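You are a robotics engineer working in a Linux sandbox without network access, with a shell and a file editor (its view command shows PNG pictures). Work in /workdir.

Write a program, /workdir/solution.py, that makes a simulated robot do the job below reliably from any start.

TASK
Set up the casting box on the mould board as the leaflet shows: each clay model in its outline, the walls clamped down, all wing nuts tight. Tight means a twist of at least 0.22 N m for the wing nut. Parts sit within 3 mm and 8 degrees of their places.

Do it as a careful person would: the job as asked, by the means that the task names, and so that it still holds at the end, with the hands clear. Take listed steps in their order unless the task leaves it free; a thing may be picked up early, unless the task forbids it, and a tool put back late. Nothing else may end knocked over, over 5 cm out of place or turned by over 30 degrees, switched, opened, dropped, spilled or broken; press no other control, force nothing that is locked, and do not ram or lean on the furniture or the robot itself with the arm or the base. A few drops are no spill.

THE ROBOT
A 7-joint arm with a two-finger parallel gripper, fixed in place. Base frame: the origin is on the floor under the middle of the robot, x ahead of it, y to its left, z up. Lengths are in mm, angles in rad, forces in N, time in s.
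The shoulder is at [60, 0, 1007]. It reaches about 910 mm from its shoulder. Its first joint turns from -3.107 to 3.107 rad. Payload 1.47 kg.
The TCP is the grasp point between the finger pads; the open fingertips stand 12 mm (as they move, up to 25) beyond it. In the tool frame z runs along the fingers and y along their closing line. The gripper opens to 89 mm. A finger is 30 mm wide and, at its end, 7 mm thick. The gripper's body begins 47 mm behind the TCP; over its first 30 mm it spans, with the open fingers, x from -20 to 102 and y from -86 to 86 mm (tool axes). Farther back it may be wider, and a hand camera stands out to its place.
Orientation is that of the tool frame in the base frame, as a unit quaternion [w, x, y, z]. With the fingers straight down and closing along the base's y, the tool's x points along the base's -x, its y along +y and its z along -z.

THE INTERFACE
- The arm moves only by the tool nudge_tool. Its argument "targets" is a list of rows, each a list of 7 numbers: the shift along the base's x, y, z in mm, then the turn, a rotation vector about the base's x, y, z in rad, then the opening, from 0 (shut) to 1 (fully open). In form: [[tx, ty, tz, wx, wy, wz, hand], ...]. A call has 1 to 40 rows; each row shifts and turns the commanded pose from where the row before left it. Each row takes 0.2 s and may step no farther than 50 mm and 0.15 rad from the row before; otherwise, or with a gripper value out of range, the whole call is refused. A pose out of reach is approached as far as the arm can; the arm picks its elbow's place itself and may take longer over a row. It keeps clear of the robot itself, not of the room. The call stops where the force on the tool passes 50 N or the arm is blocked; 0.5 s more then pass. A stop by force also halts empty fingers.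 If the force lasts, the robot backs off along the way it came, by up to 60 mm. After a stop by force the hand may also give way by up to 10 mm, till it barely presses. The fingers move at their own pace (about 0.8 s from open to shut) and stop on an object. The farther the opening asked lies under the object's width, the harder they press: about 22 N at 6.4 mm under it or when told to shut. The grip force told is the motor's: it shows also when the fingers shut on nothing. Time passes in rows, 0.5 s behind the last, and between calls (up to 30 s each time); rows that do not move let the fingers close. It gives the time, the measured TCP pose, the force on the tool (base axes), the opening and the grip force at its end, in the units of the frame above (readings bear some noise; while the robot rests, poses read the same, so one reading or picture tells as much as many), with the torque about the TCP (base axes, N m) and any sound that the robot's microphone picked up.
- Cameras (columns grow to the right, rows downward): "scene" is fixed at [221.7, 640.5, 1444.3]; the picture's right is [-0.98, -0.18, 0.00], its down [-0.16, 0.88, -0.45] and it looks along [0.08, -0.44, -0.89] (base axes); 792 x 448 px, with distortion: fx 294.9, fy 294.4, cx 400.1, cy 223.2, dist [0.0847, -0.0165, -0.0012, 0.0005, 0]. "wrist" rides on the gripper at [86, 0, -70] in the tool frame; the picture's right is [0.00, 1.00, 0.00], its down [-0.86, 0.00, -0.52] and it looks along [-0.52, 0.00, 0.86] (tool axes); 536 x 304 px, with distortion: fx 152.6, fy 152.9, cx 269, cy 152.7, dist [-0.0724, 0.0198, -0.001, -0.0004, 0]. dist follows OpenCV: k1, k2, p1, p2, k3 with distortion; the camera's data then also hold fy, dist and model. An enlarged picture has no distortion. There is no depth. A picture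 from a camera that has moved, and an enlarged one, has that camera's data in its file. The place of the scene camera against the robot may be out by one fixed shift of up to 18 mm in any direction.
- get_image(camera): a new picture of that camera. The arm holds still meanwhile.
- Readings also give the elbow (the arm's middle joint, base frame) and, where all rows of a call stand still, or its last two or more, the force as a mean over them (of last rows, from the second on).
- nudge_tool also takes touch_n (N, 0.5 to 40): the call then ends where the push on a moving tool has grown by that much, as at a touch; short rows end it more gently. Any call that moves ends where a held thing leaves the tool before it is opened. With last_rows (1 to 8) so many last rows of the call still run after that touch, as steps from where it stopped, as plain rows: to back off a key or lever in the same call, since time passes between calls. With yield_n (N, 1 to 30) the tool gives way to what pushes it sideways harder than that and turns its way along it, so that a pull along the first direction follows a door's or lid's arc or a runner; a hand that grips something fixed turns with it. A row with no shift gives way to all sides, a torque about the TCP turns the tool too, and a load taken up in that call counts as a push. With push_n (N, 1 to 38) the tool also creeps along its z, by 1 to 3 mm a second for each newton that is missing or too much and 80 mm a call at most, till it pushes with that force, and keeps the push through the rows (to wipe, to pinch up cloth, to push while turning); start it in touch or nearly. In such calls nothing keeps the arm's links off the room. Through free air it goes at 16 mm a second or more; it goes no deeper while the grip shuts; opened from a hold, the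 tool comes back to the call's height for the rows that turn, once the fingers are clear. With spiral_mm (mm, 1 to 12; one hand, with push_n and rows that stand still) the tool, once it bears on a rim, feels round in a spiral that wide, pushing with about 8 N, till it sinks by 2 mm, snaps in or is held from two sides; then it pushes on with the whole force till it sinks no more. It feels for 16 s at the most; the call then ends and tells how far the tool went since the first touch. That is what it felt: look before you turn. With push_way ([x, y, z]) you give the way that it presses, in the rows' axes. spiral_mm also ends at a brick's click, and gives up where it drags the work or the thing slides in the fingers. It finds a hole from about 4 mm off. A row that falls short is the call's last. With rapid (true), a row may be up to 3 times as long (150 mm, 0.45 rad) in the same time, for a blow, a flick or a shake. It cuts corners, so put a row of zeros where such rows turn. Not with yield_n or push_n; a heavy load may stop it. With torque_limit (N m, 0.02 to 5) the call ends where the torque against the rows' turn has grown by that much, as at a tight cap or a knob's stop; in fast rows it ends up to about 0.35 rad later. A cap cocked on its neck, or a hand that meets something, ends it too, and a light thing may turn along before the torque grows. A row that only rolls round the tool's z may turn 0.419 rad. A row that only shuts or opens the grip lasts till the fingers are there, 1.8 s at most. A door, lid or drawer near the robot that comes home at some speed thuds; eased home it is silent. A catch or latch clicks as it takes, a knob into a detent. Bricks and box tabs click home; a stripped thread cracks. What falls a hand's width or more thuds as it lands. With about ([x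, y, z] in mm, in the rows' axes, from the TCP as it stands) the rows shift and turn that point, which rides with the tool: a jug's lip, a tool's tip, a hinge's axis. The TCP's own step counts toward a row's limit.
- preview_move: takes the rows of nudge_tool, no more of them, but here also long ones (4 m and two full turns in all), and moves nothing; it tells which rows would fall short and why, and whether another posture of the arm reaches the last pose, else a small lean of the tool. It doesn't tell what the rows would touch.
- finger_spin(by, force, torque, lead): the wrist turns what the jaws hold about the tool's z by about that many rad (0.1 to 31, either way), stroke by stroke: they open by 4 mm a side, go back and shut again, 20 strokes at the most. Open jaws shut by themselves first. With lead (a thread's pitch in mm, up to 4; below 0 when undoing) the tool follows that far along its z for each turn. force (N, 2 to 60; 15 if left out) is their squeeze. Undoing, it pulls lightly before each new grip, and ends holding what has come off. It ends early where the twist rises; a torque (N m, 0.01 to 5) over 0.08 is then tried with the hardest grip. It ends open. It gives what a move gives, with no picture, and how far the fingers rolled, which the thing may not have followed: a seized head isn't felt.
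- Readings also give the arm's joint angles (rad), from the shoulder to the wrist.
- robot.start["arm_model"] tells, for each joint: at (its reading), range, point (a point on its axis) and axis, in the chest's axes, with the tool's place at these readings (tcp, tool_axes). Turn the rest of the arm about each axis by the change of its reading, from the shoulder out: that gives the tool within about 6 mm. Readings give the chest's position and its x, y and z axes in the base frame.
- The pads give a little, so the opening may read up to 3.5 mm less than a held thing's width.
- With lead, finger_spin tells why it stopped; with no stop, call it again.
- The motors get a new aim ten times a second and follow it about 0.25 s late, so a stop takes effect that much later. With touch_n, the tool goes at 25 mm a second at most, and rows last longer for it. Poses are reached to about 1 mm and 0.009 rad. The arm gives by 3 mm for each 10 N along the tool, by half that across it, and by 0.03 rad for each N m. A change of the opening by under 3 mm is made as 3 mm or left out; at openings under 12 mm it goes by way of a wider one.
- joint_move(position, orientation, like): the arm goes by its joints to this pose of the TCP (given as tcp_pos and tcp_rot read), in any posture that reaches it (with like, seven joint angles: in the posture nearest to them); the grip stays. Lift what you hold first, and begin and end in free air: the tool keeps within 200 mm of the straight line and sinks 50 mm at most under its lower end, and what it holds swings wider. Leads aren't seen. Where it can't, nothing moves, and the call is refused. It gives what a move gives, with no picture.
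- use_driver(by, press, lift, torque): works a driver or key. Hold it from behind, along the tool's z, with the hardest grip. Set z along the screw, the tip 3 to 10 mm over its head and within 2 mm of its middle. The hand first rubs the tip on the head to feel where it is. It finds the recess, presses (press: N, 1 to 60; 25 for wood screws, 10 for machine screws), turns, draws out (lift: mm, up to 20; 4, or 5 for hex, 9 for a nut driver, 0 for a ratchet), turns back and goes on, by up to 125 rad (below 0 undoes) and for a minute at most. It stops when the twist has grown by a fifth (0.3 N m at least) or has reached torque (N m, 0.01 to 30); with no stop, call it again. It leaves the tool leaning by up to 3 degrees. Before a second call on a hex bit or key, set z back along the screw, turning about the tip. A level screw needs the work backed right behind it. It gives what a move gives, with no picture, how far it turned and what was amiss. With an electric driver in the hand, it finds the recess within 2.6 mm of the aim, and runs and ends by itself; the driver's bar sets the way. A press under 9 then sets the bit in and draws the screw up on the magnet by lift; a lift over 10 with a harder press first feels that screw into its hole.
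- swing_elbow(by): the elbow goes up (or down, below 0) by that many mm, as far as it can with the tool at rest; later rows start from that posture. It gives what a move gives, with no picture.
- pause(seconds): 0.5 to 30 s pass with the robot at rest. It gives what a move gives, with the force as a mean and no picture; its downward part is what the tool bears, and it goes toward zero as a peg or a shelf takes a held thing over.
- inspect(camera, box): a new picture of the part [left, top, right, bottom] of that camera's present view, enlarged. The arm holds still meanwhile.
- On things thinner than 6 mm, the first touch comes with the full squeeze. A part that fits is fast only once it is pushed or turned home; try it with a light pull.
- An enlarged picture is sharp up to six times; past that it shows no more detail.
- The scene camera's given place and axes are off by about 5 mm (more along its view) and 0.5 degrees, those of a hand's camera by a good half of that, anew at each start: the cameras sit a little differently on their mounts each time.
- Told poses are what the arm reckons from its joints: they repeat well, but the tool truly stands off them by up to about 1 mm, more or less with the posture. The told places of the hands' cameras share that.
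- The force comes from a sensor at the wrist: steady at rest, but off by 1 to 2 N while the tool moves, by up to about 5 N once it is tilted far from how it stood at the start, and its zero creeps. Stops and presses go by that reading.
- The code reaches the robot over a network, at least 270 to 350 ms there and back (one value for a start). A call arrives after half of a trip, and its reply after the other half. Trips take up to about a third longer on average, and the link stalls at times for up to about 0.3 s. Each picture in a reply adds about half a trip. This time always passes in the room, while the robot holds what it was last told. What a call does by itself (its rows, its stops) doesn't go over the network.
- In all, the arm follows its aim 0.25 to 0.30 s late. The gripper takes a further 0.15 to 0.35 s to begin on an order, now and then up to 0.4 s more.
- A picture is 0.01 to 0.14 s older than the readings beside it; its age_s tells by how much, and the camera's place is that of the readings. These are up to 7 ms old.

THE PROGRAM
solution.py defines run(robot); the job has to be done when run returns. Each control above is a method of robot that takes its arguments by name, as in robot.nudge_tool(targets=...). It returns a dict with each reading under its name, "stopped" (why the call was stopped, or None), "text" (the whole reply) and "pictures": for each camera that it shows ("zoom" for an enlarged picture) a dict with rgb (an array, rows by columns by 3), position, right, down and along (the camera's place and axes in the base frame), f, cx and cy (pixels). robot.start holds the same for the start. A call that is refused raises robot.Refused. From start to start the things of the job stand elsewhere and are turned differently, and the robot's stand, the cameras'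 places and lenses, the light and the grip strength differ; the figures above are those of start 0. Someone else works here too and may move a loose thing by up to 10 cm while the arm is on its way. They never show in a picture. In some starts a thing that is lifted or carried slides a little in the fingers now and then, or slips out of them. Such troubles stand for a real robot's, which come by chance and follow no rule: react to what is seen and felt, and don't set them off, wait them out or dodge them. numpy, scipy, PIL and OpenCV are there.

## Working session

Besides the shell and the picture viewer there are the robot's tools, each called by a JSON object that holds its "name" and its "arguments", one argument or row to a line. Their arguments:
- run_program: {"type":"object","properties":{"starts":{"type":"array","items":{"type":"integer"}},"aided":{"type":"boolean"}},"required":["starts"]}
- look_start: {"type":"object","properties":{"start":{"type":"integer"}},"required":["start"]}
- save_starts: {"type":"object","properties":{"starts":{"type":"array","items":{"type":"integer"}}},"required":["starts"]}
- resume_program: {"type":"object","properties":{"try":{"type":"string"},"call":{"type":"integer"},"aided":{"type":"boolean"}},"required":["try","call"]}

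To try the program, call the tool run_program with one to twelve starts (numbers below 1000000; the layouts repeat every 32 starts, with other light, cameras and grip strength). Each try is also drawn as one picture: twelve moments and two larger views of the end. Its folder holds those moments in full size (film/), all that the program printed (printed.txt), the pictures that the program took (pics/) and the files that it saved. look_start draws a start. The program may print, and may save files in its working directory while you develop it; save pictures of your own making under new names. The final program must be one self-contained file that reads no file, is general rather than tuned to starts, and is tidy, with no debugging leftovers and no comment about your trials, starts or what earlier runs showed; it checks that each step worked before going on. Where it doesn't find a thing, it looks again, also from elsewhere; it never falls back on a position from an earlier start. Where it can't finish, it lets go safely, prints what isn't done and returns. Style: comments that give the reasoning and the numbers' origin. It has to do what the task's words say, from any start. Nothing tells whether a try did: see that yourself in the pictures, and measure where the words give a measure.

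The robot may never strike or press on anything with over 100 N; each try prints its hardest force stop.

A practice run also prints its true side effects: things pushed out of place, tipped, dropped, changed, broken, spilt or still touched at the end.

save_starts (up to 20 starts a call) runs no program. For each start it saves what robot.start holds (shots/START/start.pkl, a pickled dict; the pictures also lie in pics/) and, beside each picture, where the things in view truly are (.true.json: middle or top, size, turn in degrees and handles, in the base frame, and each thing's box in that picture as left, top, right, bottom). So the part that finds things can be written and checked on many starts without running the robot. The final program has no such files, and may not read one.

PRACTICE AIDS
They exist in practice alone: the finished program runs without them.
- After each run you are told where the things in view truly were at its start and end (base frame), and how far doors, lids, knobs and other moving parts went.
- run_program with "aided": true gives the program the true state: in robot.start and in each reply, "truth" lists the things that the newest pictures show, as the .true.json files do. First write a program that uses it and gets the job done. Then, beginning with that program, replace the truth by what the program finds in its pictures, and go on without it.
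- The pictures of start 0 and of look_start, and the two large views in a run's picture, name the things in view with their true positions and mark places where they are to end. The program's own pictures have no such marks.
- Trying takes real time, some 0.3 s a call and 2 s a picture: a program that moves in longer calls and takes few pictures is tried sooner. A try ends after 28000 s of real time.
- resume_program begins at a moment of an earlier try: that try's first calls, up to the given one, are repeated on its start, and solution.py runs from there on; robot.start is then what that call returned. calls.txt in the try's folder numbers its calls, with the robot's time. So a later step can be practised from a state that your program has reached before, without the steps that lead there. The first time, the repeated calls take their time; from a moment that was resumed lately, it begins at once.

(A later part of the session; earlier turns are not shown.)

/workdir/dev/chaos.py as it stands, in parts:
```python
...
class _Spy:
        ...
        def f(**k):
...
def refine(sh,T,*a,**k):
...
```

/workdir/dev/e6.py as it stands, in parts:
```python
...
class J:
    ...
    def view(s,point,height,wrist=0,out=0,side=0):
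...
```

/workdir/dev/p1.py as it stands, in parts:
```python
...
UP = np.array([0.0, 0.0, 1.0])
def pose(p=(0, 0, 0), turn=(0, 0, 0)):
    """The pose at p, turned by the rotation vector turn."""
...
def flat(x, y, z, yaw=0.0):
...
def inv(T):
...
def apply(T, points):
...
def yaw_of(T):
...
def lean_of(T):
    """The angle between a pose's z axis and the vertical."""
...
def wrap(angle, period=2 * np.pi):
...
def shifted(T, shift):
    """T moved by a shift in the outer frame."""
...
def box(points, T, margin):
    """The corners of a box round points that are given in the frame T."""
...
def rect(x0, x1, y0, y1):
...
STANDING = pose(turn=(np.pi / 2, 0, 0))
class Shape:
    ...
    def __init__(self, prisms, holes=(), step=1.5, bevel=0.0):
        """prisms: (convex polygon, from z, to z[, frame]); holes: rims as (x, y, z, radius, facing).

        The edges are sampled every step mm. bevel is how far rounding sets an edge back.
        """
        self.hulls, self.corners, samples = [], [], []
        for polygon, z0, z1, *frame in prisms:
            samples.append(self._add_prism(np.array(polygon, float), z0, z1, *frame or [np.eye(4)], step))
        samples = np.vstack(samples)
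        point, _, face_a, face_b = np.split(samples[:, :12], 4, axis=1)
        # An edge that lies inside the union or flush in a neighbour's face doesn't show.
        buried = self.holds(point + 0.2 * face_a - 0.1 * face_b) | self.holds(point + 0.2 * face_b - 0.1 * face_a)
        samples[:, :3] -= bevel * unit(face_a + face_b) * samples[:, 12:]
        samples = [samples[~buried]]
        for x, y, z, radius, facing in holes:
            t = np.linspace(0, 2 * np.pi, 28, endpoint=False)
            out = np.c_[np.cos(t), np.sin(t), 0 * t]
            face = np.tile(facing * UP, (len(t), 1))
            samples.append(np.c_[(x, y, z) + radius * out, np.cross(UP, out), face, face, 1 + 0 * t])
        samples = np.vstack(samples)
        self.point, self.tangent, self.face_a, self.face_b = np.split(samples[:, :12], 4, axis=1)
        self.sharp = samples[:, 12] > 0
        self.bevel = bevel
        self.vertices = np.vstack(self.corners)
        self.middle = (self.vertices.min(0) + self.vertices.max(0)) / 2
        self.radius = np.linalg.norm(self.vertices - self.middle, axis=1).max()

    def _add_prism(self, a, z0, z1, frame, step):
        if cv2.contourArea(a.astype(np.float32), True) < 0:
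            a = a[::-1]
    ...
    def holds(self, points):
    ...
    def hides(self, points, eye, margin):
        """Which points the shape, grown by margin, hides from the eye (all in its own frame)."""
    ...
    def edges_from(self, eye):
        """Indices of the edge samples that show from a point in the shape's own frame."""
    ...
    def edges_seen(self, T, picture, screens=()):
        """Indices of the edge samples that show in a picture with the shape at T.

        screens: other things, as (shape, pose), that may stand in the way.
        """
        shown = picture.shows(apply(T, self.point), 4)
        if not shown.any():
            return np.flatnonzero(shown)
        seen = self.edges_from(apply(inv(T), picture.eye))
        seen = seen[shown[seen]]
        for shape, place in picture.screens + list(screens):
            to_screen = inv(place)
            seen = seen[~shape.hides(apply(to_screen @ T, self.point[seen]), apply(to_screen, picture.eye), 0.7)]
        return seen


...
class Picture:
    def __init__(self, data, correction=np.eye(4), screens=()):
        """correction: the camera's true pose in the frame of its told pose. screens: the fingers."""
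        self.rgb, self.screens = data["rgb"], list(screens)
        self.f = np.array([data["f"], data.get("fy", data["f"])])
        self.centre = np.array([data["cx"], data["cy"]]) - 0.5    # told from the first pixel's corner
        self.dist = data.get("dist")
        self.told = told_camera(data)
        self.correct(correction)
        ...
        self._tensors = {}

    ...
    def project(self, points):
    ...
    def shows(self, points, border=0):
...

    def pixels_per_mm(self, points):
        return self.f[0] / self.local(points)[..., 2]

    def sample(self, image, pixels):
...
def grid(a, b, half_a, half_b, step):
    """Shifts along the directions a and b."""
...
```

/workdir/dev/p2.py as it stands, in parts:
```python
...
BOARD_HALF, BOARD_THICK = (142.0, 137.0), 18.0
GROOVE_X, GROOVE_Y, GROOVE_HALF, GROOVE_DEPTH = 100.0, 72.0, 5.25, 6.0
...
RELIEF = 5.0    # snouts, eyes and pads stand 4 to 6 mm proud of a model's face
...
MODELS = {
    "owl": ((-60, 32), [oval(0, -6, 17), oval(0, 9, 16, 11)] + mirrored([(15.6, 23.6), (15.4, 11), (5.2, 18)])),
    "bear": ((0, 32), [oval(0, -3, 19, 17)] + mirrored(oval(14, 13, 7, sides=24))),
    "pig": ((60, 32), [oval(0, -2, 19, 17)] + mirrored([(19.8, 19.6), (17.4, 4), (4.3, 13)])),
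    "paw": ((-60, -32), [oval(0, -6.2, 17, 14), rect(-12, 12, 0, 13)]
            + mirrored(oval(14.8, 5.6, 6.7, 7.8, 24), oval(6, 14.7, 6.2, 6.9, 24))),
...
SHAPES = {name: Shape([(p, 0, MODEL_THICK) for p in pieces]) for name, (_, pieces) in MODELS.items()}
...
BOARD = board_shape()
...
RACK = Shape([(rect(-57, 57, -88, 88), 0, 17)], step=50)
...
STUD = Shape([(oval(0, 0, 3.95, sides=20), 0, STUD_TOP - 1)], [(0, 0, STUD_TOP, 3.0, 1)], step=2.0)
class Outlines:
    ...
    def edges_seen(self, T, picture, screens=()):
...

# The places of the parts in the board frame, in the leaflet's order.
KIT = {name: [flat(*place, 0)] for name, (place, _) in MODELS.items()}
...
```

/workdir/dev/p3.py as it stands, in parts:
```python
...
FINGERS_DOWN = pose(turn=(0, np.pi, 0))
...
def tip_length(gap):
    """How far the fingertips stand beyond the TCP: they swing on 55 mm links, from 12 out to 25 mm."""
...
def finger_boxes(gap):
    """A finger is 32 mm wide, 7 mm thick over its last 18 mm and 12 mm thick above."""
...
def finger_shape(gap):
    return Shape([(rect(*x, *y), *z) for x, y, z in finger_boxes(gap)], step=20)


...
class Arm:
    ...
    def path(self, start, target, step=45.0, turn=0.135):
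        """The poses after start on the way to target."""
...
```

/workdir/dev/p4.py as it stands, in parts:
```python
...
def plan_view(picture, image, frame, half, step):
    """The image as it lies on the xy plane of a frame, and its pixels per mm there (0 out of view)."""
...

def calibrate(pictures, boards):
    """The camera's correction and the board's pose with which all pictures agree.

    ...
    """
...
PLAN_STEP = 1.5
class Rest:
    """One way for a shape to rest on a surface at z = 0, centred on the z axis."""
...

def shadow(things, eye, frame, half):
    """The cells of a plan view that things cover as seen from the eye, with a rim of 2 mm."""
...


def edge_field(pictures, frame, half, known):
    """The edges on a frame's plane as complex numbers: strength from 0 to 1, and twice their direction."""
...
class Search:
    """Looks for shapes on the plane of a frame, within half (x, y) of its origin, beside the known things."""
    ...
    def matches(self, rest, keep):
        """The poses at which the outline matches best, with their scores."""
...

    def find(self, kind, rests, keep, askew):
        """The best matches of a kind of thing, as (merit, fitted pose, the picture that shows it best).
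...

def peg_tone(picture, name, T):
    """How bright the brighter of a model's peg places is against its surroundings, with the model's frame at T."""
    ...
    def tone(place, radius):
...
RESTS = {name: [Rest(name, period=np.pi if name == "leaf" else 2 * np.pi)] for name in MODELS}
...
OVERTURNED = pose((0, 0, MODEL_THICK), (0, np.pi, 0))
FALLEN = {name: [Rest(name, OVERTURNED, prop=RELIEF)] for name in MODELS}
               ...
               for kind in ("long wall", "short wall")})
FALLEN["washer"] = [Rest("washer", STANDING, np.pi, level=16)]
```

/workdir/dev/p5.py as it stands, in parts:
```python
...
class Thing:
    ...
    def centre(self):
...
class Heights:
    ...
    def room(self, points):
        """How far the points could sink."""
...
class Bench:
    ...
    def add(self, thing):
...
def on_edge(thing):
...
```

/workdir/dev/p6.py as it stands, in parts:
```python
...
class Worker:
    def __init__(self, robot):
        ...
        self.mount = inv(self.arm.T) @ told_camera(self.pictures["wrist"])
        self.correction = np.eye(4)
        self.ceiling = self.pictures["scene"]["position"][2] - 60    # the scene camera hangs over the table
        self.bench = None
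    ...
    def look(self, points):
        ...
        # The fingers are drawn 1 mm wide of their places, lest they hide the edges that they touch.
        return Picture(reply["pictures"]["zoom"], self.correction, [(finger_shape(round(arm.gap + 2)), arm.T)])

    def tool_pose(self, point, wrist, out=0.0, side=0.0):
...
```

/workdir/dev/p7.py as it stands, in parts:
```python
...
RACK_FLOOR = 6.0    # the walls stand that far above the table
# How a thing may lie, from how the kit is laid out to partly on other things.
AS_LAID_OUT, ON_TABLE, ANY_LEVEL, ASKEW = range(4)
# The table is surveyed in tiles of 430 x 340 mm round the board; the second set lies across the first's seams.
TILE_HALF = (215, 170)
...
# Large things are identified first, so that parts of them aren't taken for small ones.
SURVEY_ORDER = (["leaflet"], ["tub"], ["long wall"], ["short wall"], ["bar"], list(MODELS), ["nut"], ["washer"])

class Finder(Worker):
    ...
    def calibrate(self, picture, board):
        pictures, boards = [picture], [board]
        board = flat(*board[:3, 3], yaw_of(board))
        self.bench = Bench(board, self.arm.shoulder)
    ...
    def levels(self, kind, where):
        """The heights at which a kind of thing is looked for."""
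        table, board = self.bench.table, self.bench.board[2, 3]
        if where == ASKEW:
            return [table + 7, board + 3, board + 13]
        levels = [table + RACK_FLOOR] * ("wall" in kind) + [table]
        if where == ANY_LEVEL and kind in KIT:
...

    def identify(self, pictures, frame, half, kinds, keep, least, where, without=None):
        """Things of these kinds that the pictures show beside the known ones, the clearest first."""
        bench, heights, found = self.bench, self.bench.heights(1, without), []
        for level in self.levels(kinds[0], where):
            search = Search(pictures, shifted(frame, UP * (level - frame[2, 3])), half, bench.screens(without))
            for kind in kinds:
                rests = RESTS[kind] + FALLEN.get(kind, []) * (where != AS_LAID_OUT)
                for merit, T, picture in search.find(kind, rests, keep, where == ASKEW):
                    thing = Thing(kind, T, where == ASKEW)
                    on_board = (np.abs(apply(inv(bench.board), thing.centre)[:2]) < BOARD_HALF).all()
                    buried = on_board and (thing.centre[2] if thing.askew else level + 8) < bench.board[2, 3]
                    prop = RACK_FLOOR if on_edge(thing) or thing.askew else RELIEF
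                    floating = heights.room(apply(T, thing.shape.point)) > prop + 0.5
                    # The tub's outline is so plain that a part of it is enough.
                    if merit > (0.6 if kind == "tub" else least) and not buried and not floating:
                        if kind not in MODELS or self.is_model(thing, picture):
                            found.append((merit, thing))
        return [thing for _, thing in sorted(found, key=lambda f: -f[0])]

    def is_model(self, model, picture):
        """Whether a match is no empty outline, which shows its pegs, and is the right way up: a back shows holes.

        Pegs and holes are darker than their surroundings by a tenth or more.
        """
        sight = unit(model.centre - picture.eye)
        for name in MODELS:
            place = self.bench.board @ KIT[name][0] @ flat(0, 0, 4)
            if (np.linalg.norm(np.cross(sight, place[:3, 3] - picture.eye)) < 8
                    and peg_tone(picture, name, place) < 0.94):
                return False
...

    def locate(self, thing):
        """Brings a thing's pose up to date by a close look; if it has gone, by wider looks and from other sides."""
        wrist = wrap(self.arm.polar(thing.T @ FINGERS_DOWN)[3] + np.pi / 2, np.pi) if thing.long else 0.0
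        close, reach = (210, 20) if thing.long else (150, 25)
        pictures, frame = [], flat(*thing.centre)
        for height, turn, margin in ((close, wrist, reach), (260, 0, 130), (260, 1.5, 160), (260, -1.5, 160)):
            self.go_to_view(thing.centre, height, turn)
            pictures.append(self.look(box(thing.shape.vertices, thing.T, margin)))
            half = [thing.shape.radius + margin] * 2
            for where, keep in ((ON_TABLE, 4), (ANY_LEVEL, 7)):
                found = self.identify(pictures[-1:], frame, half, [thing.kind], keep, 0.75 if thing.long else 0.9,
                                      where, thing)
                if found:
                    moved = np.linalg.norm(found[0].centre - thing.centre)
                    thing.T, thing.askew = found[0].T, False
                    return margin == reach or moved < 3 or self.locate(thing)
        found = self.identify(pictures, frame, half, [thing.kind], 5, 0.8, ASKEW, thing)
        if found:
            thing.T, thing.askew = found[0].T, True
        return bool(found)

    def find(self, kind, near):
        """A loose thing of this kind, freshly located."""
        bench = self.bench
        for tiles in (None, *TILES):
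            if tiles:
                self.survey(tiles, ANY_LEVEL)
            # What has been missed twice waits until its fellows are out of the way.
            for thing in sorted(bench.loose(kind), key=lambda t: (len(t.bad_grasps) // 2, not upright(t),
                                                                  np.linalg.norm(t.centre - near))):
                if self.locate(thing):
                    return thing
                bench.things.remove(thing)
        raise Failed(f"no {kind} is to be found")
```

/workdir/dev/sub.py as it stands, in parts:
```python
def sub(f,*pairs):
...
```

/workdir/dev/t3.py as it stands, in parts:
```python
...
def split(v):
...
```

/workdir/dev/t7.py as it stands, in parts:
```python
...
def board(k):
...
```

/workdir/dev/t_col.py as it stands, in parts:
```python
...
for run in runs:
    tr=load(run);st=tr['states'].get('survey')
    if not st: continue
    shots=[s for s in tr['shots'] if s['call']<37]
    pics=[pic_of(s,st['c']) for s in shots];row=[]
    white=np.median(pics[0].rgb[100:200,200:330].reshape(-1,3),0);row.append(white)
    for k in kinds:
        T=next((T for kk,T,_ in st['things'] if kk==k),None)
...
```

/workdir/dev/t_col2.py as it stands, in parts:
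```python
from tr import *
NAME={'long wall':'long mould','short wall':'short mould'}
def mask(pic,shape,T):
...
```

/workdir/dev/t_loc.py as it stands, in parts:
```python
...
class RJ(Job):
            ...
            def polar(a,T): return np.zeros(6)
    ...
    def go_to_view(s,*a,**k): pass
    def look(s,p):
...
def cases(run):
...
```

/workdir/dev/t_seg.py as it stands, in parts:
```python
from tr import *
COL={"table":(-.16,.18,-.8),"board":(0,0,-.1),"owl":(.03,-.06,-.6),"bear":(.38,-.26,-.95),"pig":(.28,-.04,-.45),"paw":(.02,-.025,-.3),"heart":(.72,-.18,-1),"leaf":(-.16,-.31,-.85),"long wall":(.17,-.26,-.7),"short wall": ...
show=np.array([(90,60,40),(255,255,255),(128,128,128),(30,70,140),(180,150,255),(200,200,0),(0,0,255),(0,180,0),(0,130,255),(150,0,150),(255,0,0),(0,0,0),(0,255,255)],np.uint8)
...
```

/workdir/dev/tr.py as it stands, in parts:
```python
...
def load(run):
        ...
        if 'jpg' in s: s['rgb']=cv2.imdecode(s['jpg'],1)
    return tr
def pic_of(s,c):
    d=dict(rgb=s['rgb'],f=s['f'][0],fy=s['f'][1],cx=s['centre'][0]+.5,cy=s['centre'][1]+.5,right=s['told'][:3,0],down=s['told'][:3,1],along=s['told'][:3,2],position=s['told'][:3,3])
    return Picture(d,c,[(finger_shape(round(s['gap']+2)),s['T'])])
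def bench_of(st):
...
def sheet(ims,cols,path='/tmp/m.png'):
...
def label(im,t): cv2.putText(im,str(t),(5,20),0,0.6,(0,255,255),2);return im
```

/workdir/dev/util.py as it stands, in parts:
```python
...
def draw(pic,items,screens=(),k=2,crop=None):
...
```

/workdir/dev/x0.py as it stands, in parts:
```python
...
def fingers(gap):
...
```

View /tmp/m.png

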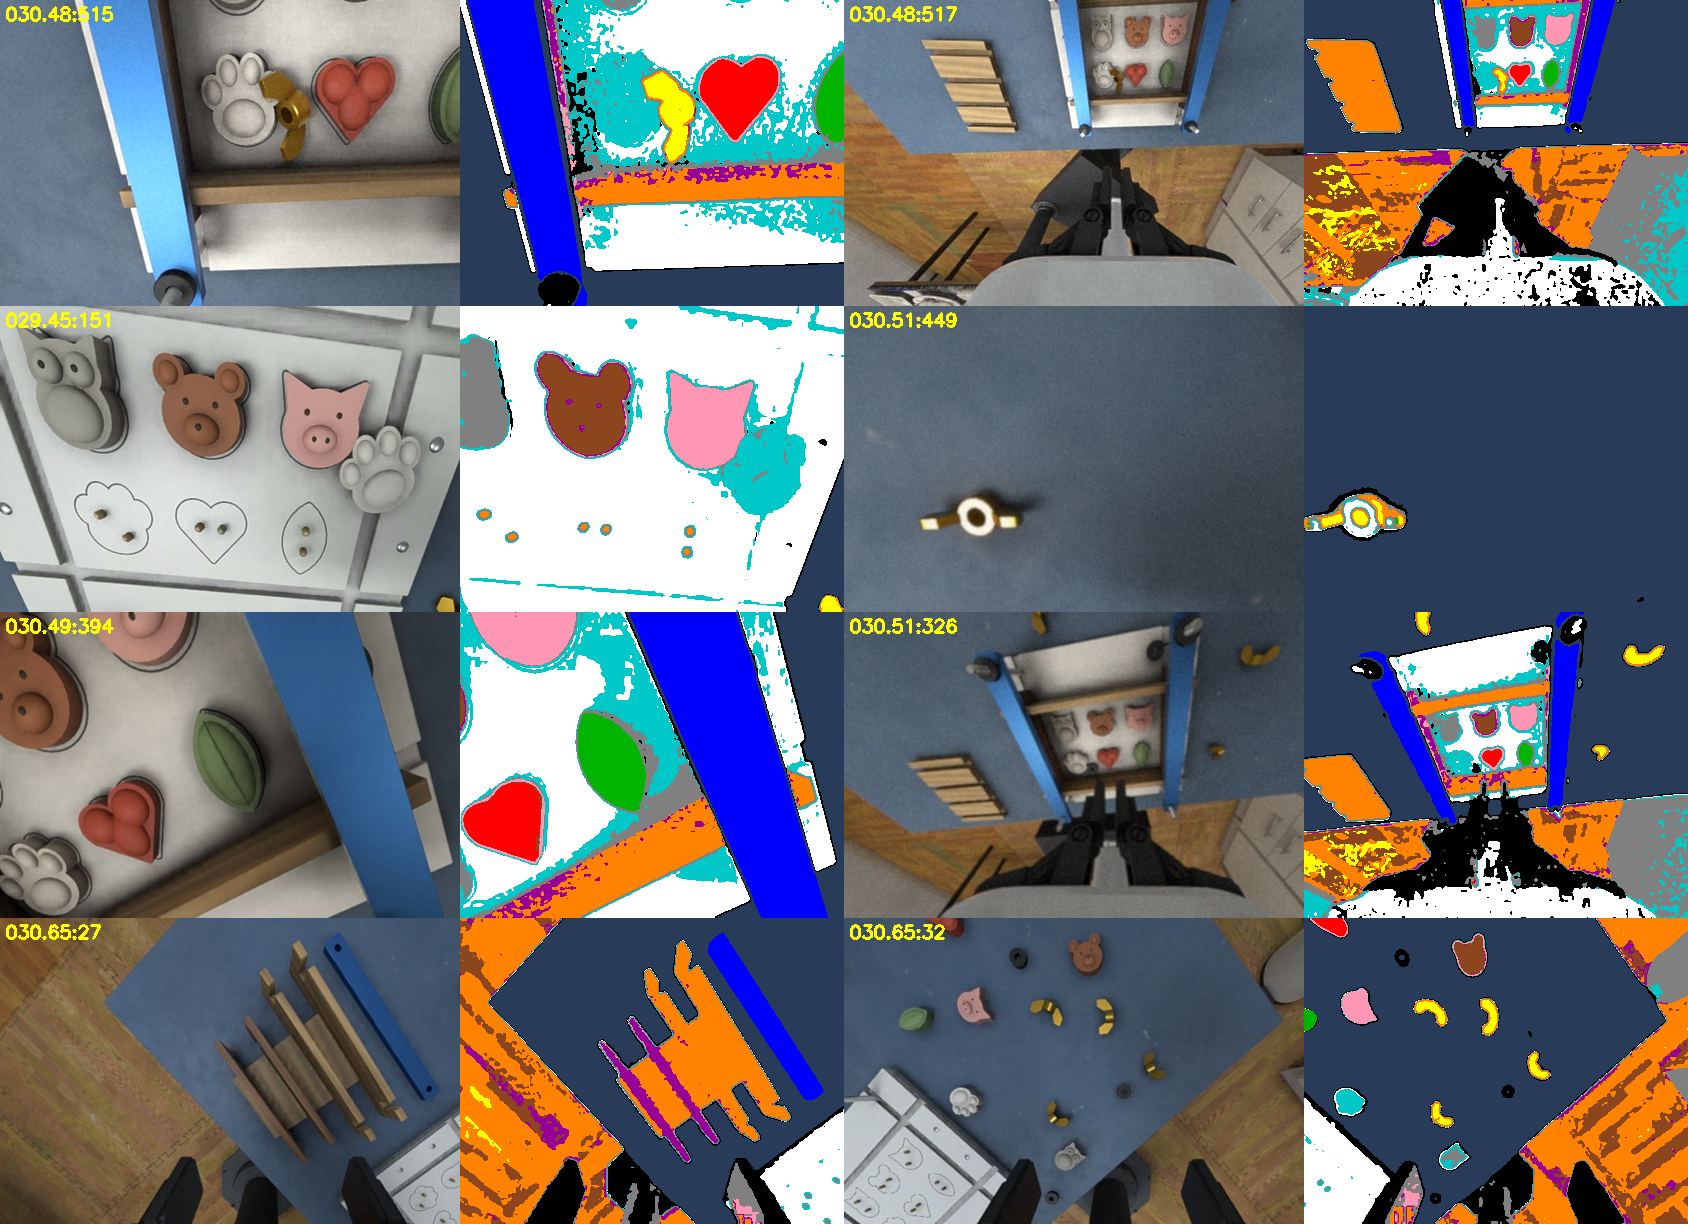

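```bash
cd /workdir && awk '$1>=374 && $1<=397' runs/030_start48/log.txt | cut -c1-330; sed -n 380,396p runs/030_start48/calls.txt | tr '\n' ';'; grep -h -B1 -A4 "fell short" runs/023_start8/log.txt | cut -c1-250; grep -c "out of reach" runs/0[23]*/log.txt | grep -v ":0"
```

```text
 374  905   FAILED the nut slipped out of the fingers
 381  917   ! nudge_tool {}  ['out of reach, approached as far as the arm can: row 2 (row 2: the arm is stretched; short by 8.0 mm and 0.035 rad)'] gap 7.9 F [-0.7, -0.7, 0.1]
 381  917   FAILED the arm didn't arrive: it fell short
 384  922   ! nudge_tool {}  ['out of reach, approached as far as the arm can: row 1 (row 1: the arm is stretched; short by 7.0 mm and 0.035 rad)'] gap 16.1 F [0.0, -0.1, 0.0]
 384  922   FAILED the arm didn't arrive: it fell short
 387  926   ! nudge_tool {}  ['out of reach, approached as far as the arm can: row 1 (row 1: the arm is stretched; short by 7.0 mm and 0.035 rad)'] gap 24.0 F [-0.1, -0.2, -0.1]
 387  926   FAILED the arm didn't arrive: it fell short
 390  930   ! nudge_tool {}  ['out of reach, approached as far as the arm can: row 1 (row 1: the arm is stretched; short by 7.0 mm and 0.035 rad)'] gap 31.9 F [-0.2, -0.1, 0.2]
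 390  930   FAILED the arm didn't arrive: it fell short
 390  930 CHAOS LOST nut the arm didn't arrive: it fell short
 397  940 locate nut True [667.1 313.9 750.5] moved 30.2 lean 0 merit [1.1, 1.05] r 683
380 915.4 s inspect;381 917.4 s nudge_tool;382 918.8 s nudge_tool;383 920.3 s nudge_tool;384 921.5 s nudge_tool;385 923.1 s nudge_tool;386 924.6 s nudge_tool;387 925.7 s nudge_tool;388 927.2 s nudge_tool;389 928.7 s nudge_tool;390 930.1 s nudge_tool;391 931.8 s nudge_tool;392 933.3 s nudge_tool;393 936.0 s nudge_tool;394 936.3 s inspect;395 936.9 s get_image;396 939.5 s nudge_tool; 216  544   ! nudge_tool {}  ['out of reach, approached as far as the arm can: row 5 (row 5: the arm is stretched; short by 12.0 mm and 0.0 rad)'] gap 24.0 F [-0.1, 0.0, -2.5]
 216  544   FAILED the arm didn't arrive: it fell short
 219  559   lower 25.0 True err [0.01, -0.42, -0.0]
 221  562  aside [204.2 643.4 826.4]
 224  568 locate bar True [229.5 641.1 745.6] moved 0.7 merit [1.35, 0.91] r 663
 229  581 pick bar w 24.0 gap 24.0 play 7.0 polar [1.38, 0.0, 0.0] J3 -0.21
runs/023_start8/log.txt:1
runs/028_start40/log.txt:1
runs/028_start43/log.txt:1
runs/030_start48/log.txt:4
runs/030_start50/log.txt:2
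```

```bash
cd /workdir && mkdir -p dev/bak2 && cp dev/p[0-9].py dev/bak2/ && cat dev/sub.py && cat > /tmp/e.py <<'E'
import sys;sys.path.insert(0,'dev')
from sub import sub
sub('p1','''        self.radius = np.linalg.norm(self.vertices - self.middle, axis=1).max()
''','''        self.radius = np.linalg.norm(self.vertices - self.middle, axis=1).max()
        lattice = np.array(list(itertools.product(*np.linspace(self.vertices.min(0), self.vertices.max(0), 19)[1::2].T)))
        self.inner = lattice[self.holds(lattice)]
''','''        seen = seen[shown[seen]]
        for shape, place in picture.screens + list(screens):
            to_screen = inv(place)
            seen = seen[~shape.hides(apply(to_screen @ T, self.point[seen]), apply(to_screen, picture.eye), 0.7)]
        return seen
''','''        return seen[picture.sees(apply(T, self.point[seen]), screens)]
''',('''        """Indices of the edge samples that show in a picture with the shape at T.''','''        seen = self.edges_from(apply(inv(T), picture.eye))'''),
'''        """Indices of the edge samples that show in a picture with the shape at T."""
        if not picture.shows(apply(T, self.point), 4).any():
            return np.zeros(0, int)
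''','''    def __init__(self, data, correction=np.eye(4), screens=()):
        """correction: the camera's true pose in the frame of its told pose. screens: the fingers."""
        self.rgb, self.screens = data["rgb"], list(screens)
''','''    def __init__(self, data, correction=np.eye(4), screens=(), white=None):
        """correction: the camera's true pose in the frame of its told pose. screens: the fingers.

        white: the tone in which this camera shows the board.
        """
        self.rgb, self.screens, self.white = data["rgb"], list(screens), white
''','''    def pixels_per_mm(self, points):''','''    def sees(self, points, screens):
        """Indices of the points in view. screens: things, as (shape, pose), that may stand in the way."""
        seen = np.flatnonzero(self.shows(points, 4))
        for shape, place in self.screens + list(screens):
            seen = seen[~shape.hides(apply(inv(place), points[seen]), apply(inv(place), self.eye), 0.7)]
        return seen

    def pixels_per_mm(self, points):''')
E
python3 /tmp/e.py; sed -n '/def edges_seen/,/^# ---/p' dev/p1.py
```

```text
def sub(f,*pairs):
    s=open(f'/workdir/dev/{f}.py').read()
    for a,b in zip(pairs[::2],pairs[1::2]):
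        if isinstance(a,tuple):
            assert s.count(a[0])==1,(f,a,s.count(a[0]));i=s.index(a[0]);s=s[:i]+b+s[s.index(a[1],i):]
        else:
            assert s.count(a)==1,(f,a,s.count(a));s=s.replace(a,b)
    open(f'/workdir/dev/{f}.py','w').write(s)
    def edges_seen(self, T, picture, screens=()):
        """Indices of the edge samples that show in a picture with the shape at T."""
        if not picture.shows(apply(T, self.point), 4).any():
            return np.zeros(0, int)
        seen = self.edges_from(apply(inv(T), picture.eye))
        return seen[picture.sees(apply(T, self.point[seen]), screens)]


# ---------------------------------------------------------------------------
```

```bash
cd /workdir && cat > /tmp/e.py <<'E'
import sys;sys.path.insert(0,'dev')
from sub import sub
sub('p2','''# The places of the parts in the board frame''','''# Colours against the white of the board, as logarithms: red over green, blue over green, brightness.
COLOURS = {
    "table": (-0.16, 0.18, -0.8), "board": (0, 0, -0.1), "owl": (0.03, -0.06, -0.6), "bear": (0.38, -0.26, -0.95),
    "pig": (0.28, -0.04, -0.45), "paw": (0.02, -0.025, -0.3), "heart": (0.72, -0.18, -1), "leaf": (-0.16, -0.31, -0.85),
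    "long wall": (0.17, -0.26, -0.7), "short wall": (0.24, -0.21, -0.9), "bar": (-0.59, 0.44, -0.8),
    "washer": (-0.02, 0.04, -1.5), "nut": (0.23, -0.85, -1),
}

# The places of the parts in the board frame''')
sub('p3','''    return Shape([(rect(*x, *y), *z) for x, y, z in finger_boxes(gap)], step=20)
''','''    links = rect(-16, 16, -gap / 2 - 42, gap / 2 + 42), tip_length(gap) - 90, tip_length(gap) - 45
    return Shape([(rect(*x, *y), *z) for x, y, z in finger_boxes(gap)] + [links], step=20)
''')
sub('p4',('def shadow(things','def edge_field'),'''def shadow(things, eye, frame, half, rim=1):
    """The cells of a plan view that things cover as seen from the eye, with a rim of so many cells."""
    mask = np.zeros([int((2 * h + 0.01) / PLAN_STEP) + 1 for h in half[::-1]], np.uint8)
    to_frame = inv(frame)
    eye = apply(to_frame, eye)
    for shape, T in things:
        for corners in shape.corners:
            corners = apply(to_frame @ T, corners)
            flattened = eye[:2] + (corners - eye)[:, :2] * eye[2] / (eye[2] - corners[:, 2:]).clip(20)
            cv2.fillConvexPoly(mask, cv2.convexHull(np.round((flattened + half) / PLAN_STEP).astype(np.int32)), 1)
    return cv2.dilate(mask, np.ones((2 * rim + 1,) * 2, np.uint8)) > 0


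''',('    def find(self, kind, rests, keep, askew):','def peg_tone'),'''    def find(self, kind, rests, keep):
        """The best matches of a kind of thing, as (merit, fitted pose, the picture that shows it best).

        The merit adds half the match's score to the fit's support: the true thing gets 0.8 to 1.3.
        """
        shape, fits = SHAPES[kind], []
        for rest in rests:
            for score, T in self.matches(rest, keep):
                picture = max(self.pictures, key=lambda p: len(shape.edges_seen(T, p, self.known)) ** 2
                              * p.pixels_per_mm(T[:3, 3]))
                fit = refine(shape, T, [picture], (5, 5, 0.3 + 20 * rest.tilt, rest.tilt, rest.tilt, 0.2),
                             screens=self.known, reaches=(3.5, 2.5, 1.8, 1.2, 0.8, 0.6))
                place = fit.T @ inv(rest.T)
                T = flat(*place[:2, 3], self.frame[2, 3], yaw_of(place)) @ rest.T
                # A thing of which less than half is in view can't be told from a look-alike.
                in_view = min(1, 2 * fit.count / len(shape.edges_from(apply(inv(T), picture.eye))))
                fits.append((fit.support * in_view + score / 2, T, picture))
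        return fits


@functools.lru_cache(32)
def coloured(picture, name, slack=0.0):
    """1 where a pixel is nearer to the named colour than to any other, give or take slack.

    Brightness counts little, as shade changes it twenty times more than it changes the hue.
    """
    r, g, b = np.moveaxis(2 * np.log(picture.tone / picture.white), -1, 0)
    distances = {key: np.sqrt((r - g - red) ** 2 + (b - g - blue) ** 2 + (((r + g + b) / 3 - bright) / 20) ** 2)
                 for key, (red, blue, bright) in COLOURS.items()}
    return (distances[name] <= np.min(list(distances.values()), axis=0) + slack).astype(np.float32)


def colour_share(picture, kind, T, screens):
    """How much of a part at T has its kind's colour in the picture."""
    points = apply(T, SHAPES[kind].inner)
    points = points[picture.sees(points, screens)]
    return picture.sample(coloured(picture, kind, 0.05), picture.project(points)[None]).mean() if len(points) else 0


class Patches:
    """Where plan views show a kind's colour that the known things don't account for.

    A cell counts 1 if it has the colour, -1 if it hasn't, and 0 if it tells nothing: because it lies
    off the table, or in a thing that looks alike, or in another thing that might hide the one sought.
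    """

    def __init__(self, kind, pictures, frame, half, alike, others):
        self.shape, self.frame, self.half, self.views = SHAPES[kind], frame, np.array(half, float), []
        for picture in pictures:
            colours = np.dstack([coloured(picture, name) for name in (kind, "table")])
            colours, seen = plan_view(picture, colours, frame, half, PLAN_STEP)
            colour, table = np.moveaxis(colours > 0.5, -1, 0) & (seen > 0)
            table = ndimage.binary_opening(table, iterations=3) | shadow(others, picture.eye, frame, self.half)
            ground = np.zeros(table.shape, np.uint8)
            if table.any():
                cv2.fillConvexPoly(ground, cv2.convexHull(np.argwhere(table)[:, ::-1].astype(np.int32)), 1)
            hidden = shadow([o for o in others if o[0] is not BOARD], picture.eye, frame, self.half)
            telling = (seen > 0) & (ground > 0) & ~shadow(alike + picture.screens, picture.eye, frame, self.half, 2)
            self.views.append((picture.eye, np.where(colour, 1, hidden - 1) * telling))

    def spots(self):
        """The middles of the patches, those nearest to the thing's size first."""
        size, found = 0.6 * np.prod(np.sort(np.ptp(self.shape.vertices, axis=0))[1:]), []
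        for _, cells in self.views:
            patches = ndimage.binary_opening(cells > 0).astype(np.uint8)
            _, _, stats, middles = cv2.connectedComponentsWithStats(patches)
            found += [(abs(np.log(area * PLAN_STEP ** 2 / size)), apply(self.frame, (*(middle * PLAN_STEP - self.half), 0)))
                      for area, middle in zip(stats[1:, cv2.CC_STAT_AREA], middles[1:])]
        return [middle for misfit, middle in sorted(found, key=lambda f: f[0]) if misfit < 2]

    def score(self, T):
        return sum(cells[shadow([(self.shape, T)], eye, self.frame, self.half, 0)].sum() for eye, cells in self.views)

    def fit(self, reach):
        """The pose, with its middle within reach (x, y, z) of the frame's origin, that covers the patches best."""
        def unpack(x):
            turn = Rotation.from_euler("ZYX", x[3:]).as_rotvec()
            return self.frame @ pose(x[:3], turn) @ pose(-self.shape.middle)

        bounds = [(-limit, limit) for limit in (*reach, np.pi, np.pi / 2, np.pi)]
        return unpack(optimize.differential_evolution(lambda x: -self.score(unpack(x)), bounds, maxiter=100, popsize=15,
                                                      tol=0, polish=False, seed=0).x)


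''')
E
python3 /tmp/e.py; python3 - <<'E'
import re
s=open('/workdir/dev/tr.py').read()
s=s.replace("""    return tr
""","""    st=tr['states'].get('survey')
    if st:
        p=pic_of(tr['shots'][0],st['c']);white=np.median(p.sample(p.tone,p.project(apply(st['B'],grid((1,0,0),(0,1,0),90,60,10)))[None])[0],0)
        for s in tr['shots']: s['white']=white
    return tr
""",1).replace("s['T'])])","s['T'])],s.get('white'))")
open('/workdir/dev/tr.py','w').write(s)
E
cat > dev/t_gate.py <<'E'
"""colour shares of true and false matches in surveys"""
from tr import *
NAME={'long wall':'long mould','short wall':'short mould'}
R={}
for run in sys.argv[1:]:
    tr=load(run);st=tr['states']['survey'];b=bench_of(st);first=tr['locates'][0][0]
    shots=[s for s in tr['shots'] if s['call']<=first][-6:];pics=[pic_of(s,st['c']) for s in shots]
    tru=[x for s in shots for x in s['truth'] or []]
    known=b.fixtures+[(t.shape,t.T) for t in b.things if t.kind not in KIT]
    for kinds in (['bar'],['long wall'],['short wall'],list(MODELS),['nut'],['washer']):
        S=Search(pics,b.board@flat(0,130,-18+6*('wall' in kinds[0])),(660,375),known)
        for k in kinds:
            for m,T,p in S.find(k,RESTS[k],8):
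                c=apply(T,SHAPES[k].middle)
                d=min([np.linalg.norm(c-x['centre']) for x in tru if NAME.get(k,k) in x['name']]+[np.linalg.norm(c-t.centre) for t in b.things if t.kind==k=='nut'])
                if m>.6: R.setdefault((k,d<7),[]).append((round(float(m),2),round(float(colour_share(p,k,T,known)),2)))
        known=known+[(t.shape,t.T) for t in b.things if t.kind in kinds and t.T[2,3]>742-5*('wall' not in t.kind)]
for k in KIT:
    t=R[k,True];f=R.get((k,False),[])
    print(k,len(t),'lowest shares',sorted(t,key=lambda x:x[1])[:4],'\n     false',len(f),'by merit',sorted(f)[::-1][:3],'coloured',sorted([x for x in f if x[1]>.3])[::-1][:5])
E
time python3 dev/t_gate.py 030_start48 030_start49 030_start50 030_start51 030_start64 030_start65 029_start44 029_start45 029_start46 029_start47 028_start40 028_start41 028_start42 028_start43
```

```text
owl 17 lowest shares [(0.67, 0.86), (1.11, 0.89), (0.97, 0.89), (1.12, 0.9)] 
     false 87 by merit [(0.95, 0.77), (0.88, 0.84), (0.84, 0.77)] coloured [(0.95, 0.77), (0.88, 0.84), (0.84, 0.77), (0.83, 0.87), (0.78, 0.82)]
bear 18 lowest shares [(0.75, 0.69), (0.72, 0.73), (0.74, 0.73), (1.04, 0.75)] 
     false 66 by merit [(1.02, 0.0), (1.01, 0.0), (1.0, 0.0)] coloured [(0.9, 0.69), (0.81, 0.69), (0.75, 0.78), (0.74, 0.73), (0.71, 0.77)]
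pig 25 lowest shares [(0.61, 0.86), (0.65, 0.87), (0.63, 0.89), (0.65, 0.9)] 
     false 67 by merit [(1.06, 0.08), (1.04, 0.12), (1.03, 0.14)] coloured [(0.7, 0.9), (0.69, 0.82), (0.69, 0.79), (0.66, 0.93), (0.65, 0.79)]
paw 23 lowest shares [(0.69, 0.87), (0.72, 0.87), (0.64, 0.88), (0.71, 0.89)] 
     false 73 by merit [(0.92, 0.86), (0.92, 0.85), (0.89, 0.92)] coloured [(0.92, 0.86), (0.92, 0.85), (0.89, 0.92), (0.87, 0.92), (0.87, 0.91)]
heart 36 lowest shares [(0.73, 0.77), (0.72, 0.84), (0.64, 0.85), (1.26, 0.86)] 
     false 67 by merit [(0.96, 0.85), (0.86, 0.93), (0.86, 0.0)] coloured [(0.96, 0.85), (0.86, 0.93), (0.8, 0.9), (0.78, 0.89), (0.77, 0.9)]
leaf 27 lowest shares [(0.72, 0.83), (0.72, 0.9), (0.85, 0.91), (1.0, 0.91)] 
     false 73 by merit [(0.98, 0.01), (0.9, 0.0), (0.87, 0.8)] coloured [(0.87, 0.8), (0.74, 0.84)]
long wall 47 lowest shares [(0.63, 0.77), (0.62, 0.78), (0.64, 0.79), (0.64, 0.79)] 
     false 54 by merit [(1.1, 0.99), (1.01, 0.95), (0.96, 0.88)] coloured [(1.1, 0.99), (1.01, 0.95), (0.96, 0.88), (0.93, 0.83), (0.93, 0.31)]
short wall 33 lowest shares [(0.69, 0.69), (1.07, 0.72), (0.72, 0.72), (0.62, 0.74)] 
     false 70 by merit [(1.15, 0.17), (1.09, 0.83), (1.06, 0.31)] coloured [(1.09, 0.83), (1.06, 0.31), (1.05, 0.81), (1.03, 0.55), (1.02, 0.81)]
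bar 28 lowest shares [(1.35, 0.99), (1.34, 0.99), (1.35, 1.0), (1.34, 1.0)] 
     false 73 by merit [(1.05, 0.87), (1.03, 0.9), (1.03, 0.0)] coloured [(1.05, 0.87), (1.03, 0.9), (1.02, 0.88), (0.99, 0.89), (0.98, 0.88)]
washer 68 lowest shares [(0.61, 0.47), (0.65, 0.53), (0.7, 0.55), (0.68, 0.56)] 
     false 13 by merit [(0.78, 0.58), (0.7, 0.76), (0.7, 0.48)] coloured [(0.78, 0.58), (0.7, 0.76), (0.7, 0.48), (0.69, 0.58), (0.68, 0.56)]
nut 142 lowest shares [(0.66, 0.41), (0.62, 0.48), (0.61, 0.49), (0.65, 0.51)] 
     false 47 by merit [(0.8, 0.0), (0.7, 0.0), (0.69, 0.53)] coloured [(0.69, 0.53), (0.66, 0.44), (0.65, 0.69), (0.65, 0.48), (0.65, 0.45)]
real	2m35.752s
user	2m33.750s
sys	0m3.387s
```

```bash
cd /workdir && cat > /tmp/e.py <<'E'
import sys;sys.path.insert(0,'dev')
from sub import sub
sub('p4','''def calibrate(pictures, boards):''','''def white_of(picture, board):
    """The board's tone. Its hue is taken only where the light doesn't burn it out."""
    points = apply(board, grid((1, 0, 0), (0, 1, 0), GROOVE_X + 6, GROOVE_Y + 6, 2))
    tones = picture.sample(picture.tone, picture.project(points)[None])[0]
    hues = tones / tones.mean(1, keepdims=True)
    return np.median(hues[tones.max(1) < np.sqrt(240)], axis=0) * np.median(tones)


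def calibrate(pictures, boards):''','''FALLEN["washer"] = [Rest("washer", STANDING, np.pi, level=16)]
''','''FALLEN["washer"] = [Rest("washer", STANDING, np.pi, level=16)]
# And those from which it first has to be toppled.
AWKWARD = {kind: [Rest(kind, OVERTURNED, np.pi)] for kind in ("long wall", "short wall")}
AWKWARD.update({"bar": [Rest("bar", STANDING, np.pi)], "nut": [Rest("nut", OVERTURNED, np.pi, level=18)]})
''')
sub('p6','''        self.correction = np.eye(4)
''','''        self.correction, self.white = np.eye(4), None
''','''        return Picture(reply["pictures"]["zoom"], self.correction, [(finger_shape(round(arm.gap + 2)), arm.T)])
''','''        fingers = [(finger_shape(round(arm.gap + 2)), arm.T)]
        return Picture(reply["pictures"]["zoom"], self.correction, fingers, self.white)
''')
sub('p7','''# How a thing may lie, from how the kit is laid out to partly on other things.
AS_LAID_OUT, ON_TABLE, ANY_LEVEL, ASKEW = range(4)
''','''AS_LAID_OUT, ON_TABLE, ANY_LEVEL = range(3)    # how a thing that is looked for may lie
# How much of a part has to show its colour. Brass glints, and a washer is small and has a hole.
COLOUR_SHARE = {**dict.fromkeys(KIT, 0.55), "washer": 0.35, "nut": 0.15}
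''','''["long wall"], ["short wall"], ["bar"], list''','''["bar"], ["long wall"], ["short wall"], list''',
'''        pictures, boards = [picture], [board]
''','''        pictures, boards, self.white = [picture], [board], white_of(picture, board)
''',('''        if where == ASKEW:
''','''        levels = [table + RACK'''),'',('''    def identify(''','''    def is_model'''),
'''    def identify(self, pictures, frame, half, kinds, keep, least, where, without=None):
        """Things of these kinds that the pictures show beside the known ones, the clearest first."""
        bench, heights, found = self.bench, self.bench.heights(1, without), []
        for level in self.levels(kinds[0], where):
            search = Search(pictures, shifted(frame, UP * (level - frame[2, 3])), half, bench.screens(without))
            for kind, rests in itertools.product(kinds, [RESTS] + [FALLEN, AWKWARD] * (where != AS_LAID_OUT)):
                for merit, T, picture in search.find(kind, rests.get(kind, []), keep):
                    thing = Thing(kind, T, rests is AWKWARD)
                    on_board = (np.abs(apply(inv(bench.board), thing.centre)[:2]) < BOARD_HALF).all()
                    buried = on_board and level + 8 < bench.board[2, 3]
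                    floating = heights.room(apply(T, thing.shape.point)) > (RACK_FLOOR if on_edge(thing) else RELIEF) + 0.5
                    if kind in KIT and colour_share(picture, kind, T, search.known) < COLOUR_SHARE[kind]:
                        merit -= 0.35
                    # The tub's outline is so plain that a part of it is enough.
                    if merit > (0.6 if kind == "tub" else least) and not buried and not floating:
                        if kind not in MODELS or self.is_model(thing, picture):
                            found.append((merit, thing))
        return [thing for _, thing in sorted(found, key=lambda f: -f[0])]

    def patches(self, pictures, frame, half, kind, without=None):
        bench, family = self.bench, kind.split()[-1]
        things = [t for t in bench.things if t is not without]
        alike = [t for t in things if t.kind.endswith(family) or t.kind not in KIT]    # the leaflet shows them all
        studs = [fixture for fixture in bench.fixtures if fixture[0] is STUD]
        return Patches(kind, pictures, frame, half,
                       [(t.shape, t.T) for t in alike] + bench.rack * (family == "wall") + studs * (kind == "washer"),
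                       [(t.shape, t.T) for t in things if t not in alike] + bench.rack + bench.fixtures)

''',('''    def locate(self''','''    def find(self'''),'''    def locate(self, thing):
        """Brings a thing's pose up to date by a close look; if it has gone, by wider looks and from other sides."""
        frame, tried = flat(*thing.centre), []
        if not thing.askew and not thing.bad_grasps:
            wrist = wrap(self.arm.polar(thing.T @ FINGERS_DOWN)[3] + np.pi / 2, np.pi) if thing.long else 0.0
            self.go_to_view(thing.centre, 210 if thing.long else 150, wrist)
            picture = self.look(box(thing.shape.vertices, thing.T, 22))
            for found in self.identify([picture], frame, [thing.shape.radius + 22] * 2, [thing.kind], 4,
                                       0.75 if thing.long else 0.9, ON_TABLE, thing)[:1]:
                thing.T, thing.askew = found.T, found.askew
                return True
        half = [thing.shape.radius + 160] * 2
        for wrist in (0, 1.5, -1.5):
            self.go_to_view(thing.centre, 260, wrist)
            picture = self.look(box(thing.shape.vertices, thing.T, 160))
            matches = self.identify([picture], frame, half, [thing.kind], 6, 0.8, ANY_LEVEL, thing)
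            spots = self.patches([picture], frame, np.add(half, 100), thing.kind, thing).spots()
            for spot in [match.centre for match in matches[:1]] + spots[:2] + [thing.centre]:
                if all(np.linalg.norm(spot - other) > 20 for other in tried):
                    tried.append(spot)
                    if self.examine(thing, spot):
                        return True
        return False

    def examine(self, thing, spot):
        """Looks at a spot from three sides, which tells heights and tilts; says whether the thing lies there."""
        shape, frame, pictures = thing.shape, flat(*spot), []
        reach = np.array((70, 70, 45) if thing.long else (20, 20, 30))
        for out, side in ((0, 0), (0.25, 0.35), (0.25, -0.35)):
            with contextlib.suppress(NoWay):
                self.go_to_view(spot, 230 if thing.long else 150, 0, out, side)
                pictures.append(self.look(box(np.zeros((1, 3)), frame, (shape.radius + 25, shape.radius + 25, 20))))
        if len(pictures) < 2:
            return False
        half, screens = reach[:2] + shape.radius + 15, self.bench.screens(thing)
        matches = self.identify(pictures, frame, half, [thing.kind], 4, 0.75, ANY_LEVEL, thing)[:4]
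        fits = [refine(shape, match.T, pictures, (2, 2, 0.1, 0.003, 0.003, 0.1), screens=screens) for match in matches]
        self.note = [(round(f.support, 2), m.centre.round(), round(np.degrees(lean_of(m.T)))) for f, m in zip(fits, matches)]
        patches = self.patches(pictures, frame, half, thing.kind, thing)
        T = patches.fit(reach)
        fit = refine(shape, T, pictures, (3, 3, 3, 0.1, 0.1, 0.1), screens=screens)
        return False

''')
E
python3 /tmp/e.py
```

```text
(no output)
```

```bash
cd /workdir && cat > dev/t_pat.py <<'E'
from t_loc import *
ims=[]
for run in sys.argv[1:]:
    for call,idx,st,shots in cases(run):
        if len(shots)<3: continue
        j=RJ(st,shots);t=j.bench.things[idx];pics=[pic_of(s,st['c']) for s in shots]
        frame=flat(*t.centre);half=[t.shape.radius+260]*2
        spots=j.patches(pics[1:2],frame,half,t.kind,t).spots()
        tru=[x for s in shots for x in (s.get('truth') or []) if NAME.get(t.kind,t.kind) in x['name'] and not any(o is not t and o.kind==t.kind and np.linalg.norm(o.centre-x['centre'])<9 for o in j.bench.things)]
        x=min(tru,key=lambda x:np.linalg.norm(t.centre-x['centre'])) if tru else None
        print(run,call,t.kind,len(shots),x and (x['centre'],x['tilt']),[s[:2].round().tolist() for s in spots[:3]],end=' ')
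        if spots:
            reach=np.array((70,70,45) if t.long else (20,20,30));t0=time.time()
            P=j.patches(pics,flat(*spots[0]),reach[:2]+t.shape.radius+15,t.kind,t);T=P.fit(reach)
            f=refine(t.shape,T,pics,(3,3,3,.1,.1,.1),screens=j.bench.screens(t))
            tot=sum((c>0).sum() for _,c in P.views)
            print('\n     ',apply(f.T,t.shape.middle).round(),round(np.degrees(lean_of(f.T))),'score %.2f %.2f sup %.2f %.0fs'%(P.score(T)/tot,P.score(f.T)/tot,f.support,time.time()-t0),end='')
            p=max(pics,key=lambda p:len(t.shape.edges_seen(f.T,p))*p.pixels_per_mm(f.T[:3,3]))
            ims.append(label(draw(p,[(t.shape,f.T)],k=1),f'{run[-2:]}:{call}'))
        print()
sheet(ims[:16],4)
E
python3 dev/t_pat.py 029_start45 029_start46 029_start47 030_start48 030_start49 030_start51 030_start64
```

```text
029_start45 149 paw 4 ([388.0, 324.0, 766.0], 0) [[389.0, 327.0]] 
      [388. 323. 764.] 2 score 0.64 0.63 sup 0.81 5s
029_start45 550 nut 3 None [[384.0, 184.0]] 
      [386. 183. 752.] 82 score 0.43 0.34 sup 0.47 2s
029_start45 587 nut 4 None [[383.0, 185.0]] 
      [383. 188. 748.] 107 score 0.40 0.34 sup 0.43 3s
029_start45 646 nut 3 None [[383.0, 185.0]] 
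      [385. 184. 750.] 102 score 0.45 0.35 sup 0.47 2s
029_start47 419 short wall 3 ([449.0, -64.0, 791.0], 82) [] 
030_start48 517 nut 3 None [[366.0, 275.0]] 
      [364. 278. 767.] 63 score 0.81 0.74 sup 0.51 2s
030_start48 523 nut 4 None [[365.0, 275.0]] 
      [365. 276. 769.] 44 score 0.78 0.61 sup 0.59 3s
030_start48 540 nut 4 None [[340.0, 254.0], [597.0, 232.0]] 
      [353. 270. 754.] 66 score 0.86 0.62 sup 0.67 3s
030_start49 392 washer 3 ([463.0, -268.0, 762.0], 0) [[465.0, -273.0]] 
      [ 463. -265.  755.] 124 score 0.13 0.09 sup 0.47 1s
030_start49 440 washer 3 ([463.0, -268.0, 762.0], 0) [[462.0, -267.0], [429.0, -293.0], [457.0, -293.0]] 
      [ 460. -266.  757.] 73 score 0.45 0.39 sup 0.56 1s
030_start49 471 nut 4 None [[645.0, -43.0]] 
      [641. -43. 740.] 93 score 0.48 0.36 sup 0.53 3s
030_start49 521 nut 4 None [[650.0, -37.0]] 
      [644. -46. 748.] 96 score 0.48 0.39 sup 0.52 3s
030_start51 291 washer 3 ([391.0, -16.0, 762.0], 180) [[387.0, -17.0], [390.0, 39.0], [303.0, 35.0]] 
      [388. -16. 752.] 47 score 0.63 0.61 sup 0.65 1s
030_start51 326 washer 3 ([553.0, -135.0, 762.0], 180) [[388.0, -15.0], [314.0, -188.0], [553.0, -130.0]] 
      [404. -34. 789.] 34 score 0.86 0.81 sup 0.41 1s
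030_start51 332 washer 3 ([553.0, -135.0, 762.0], 180) [[551.0, -143.0], [355.0, 94.0], [579.0, 41.0]] 
      [ 548. -158.  728.] 93 score 0.31 0.31 sup 0.00 1s
030_start51 338 washer 3 ([553.0, -135.0, 762.0], 180) [[550.0, -132.0], [469.0, 254.0], [433.0, 33.0]] 
      [ 550. -142.  758.] 82 score 0.37 0.34 sup 0.52 1s
030_start51 349 washer 4 ([391.0, -16.0, 762.0], 180) [[421.0, 2.0], [543.0, -84.0]] 
      [400.  -8. 799.] 116 score 0.18 0.15 sup 0.38 2s
030_start51 385 washer 3 ([391.0, -16.0, 762.0], 180) [[474.0, 110.0], [262.0, 106.0]] 
      [475.  94. 750.] 54 score 0.29 0.24 sup 0.65 1s
030_start51 391 washer 4 ([391.0, -16.0, 762.0], 180) [[471.0, 97.0]] 
      [451.  79. 731.] 50 score 0.24 0.24 sup 0.00 2s
030_start51 447 nut 4 None [] 
030_start51 502 nut 3 ([472.0, -344.0, 748.0], 90) [[472.0, -354.0], [473.0, -333.0]] 
      [ 472. -347.  745.] 104 score 0.45 0.36 sup 0.45 2s
030_start64 417 nut 4 None [[578.0, 372.0]] 
      [579. 365. 736.] 96 score -0.52 -0.70 sup 0.00 3s
030_start64 562 nut 3 None [] 
```

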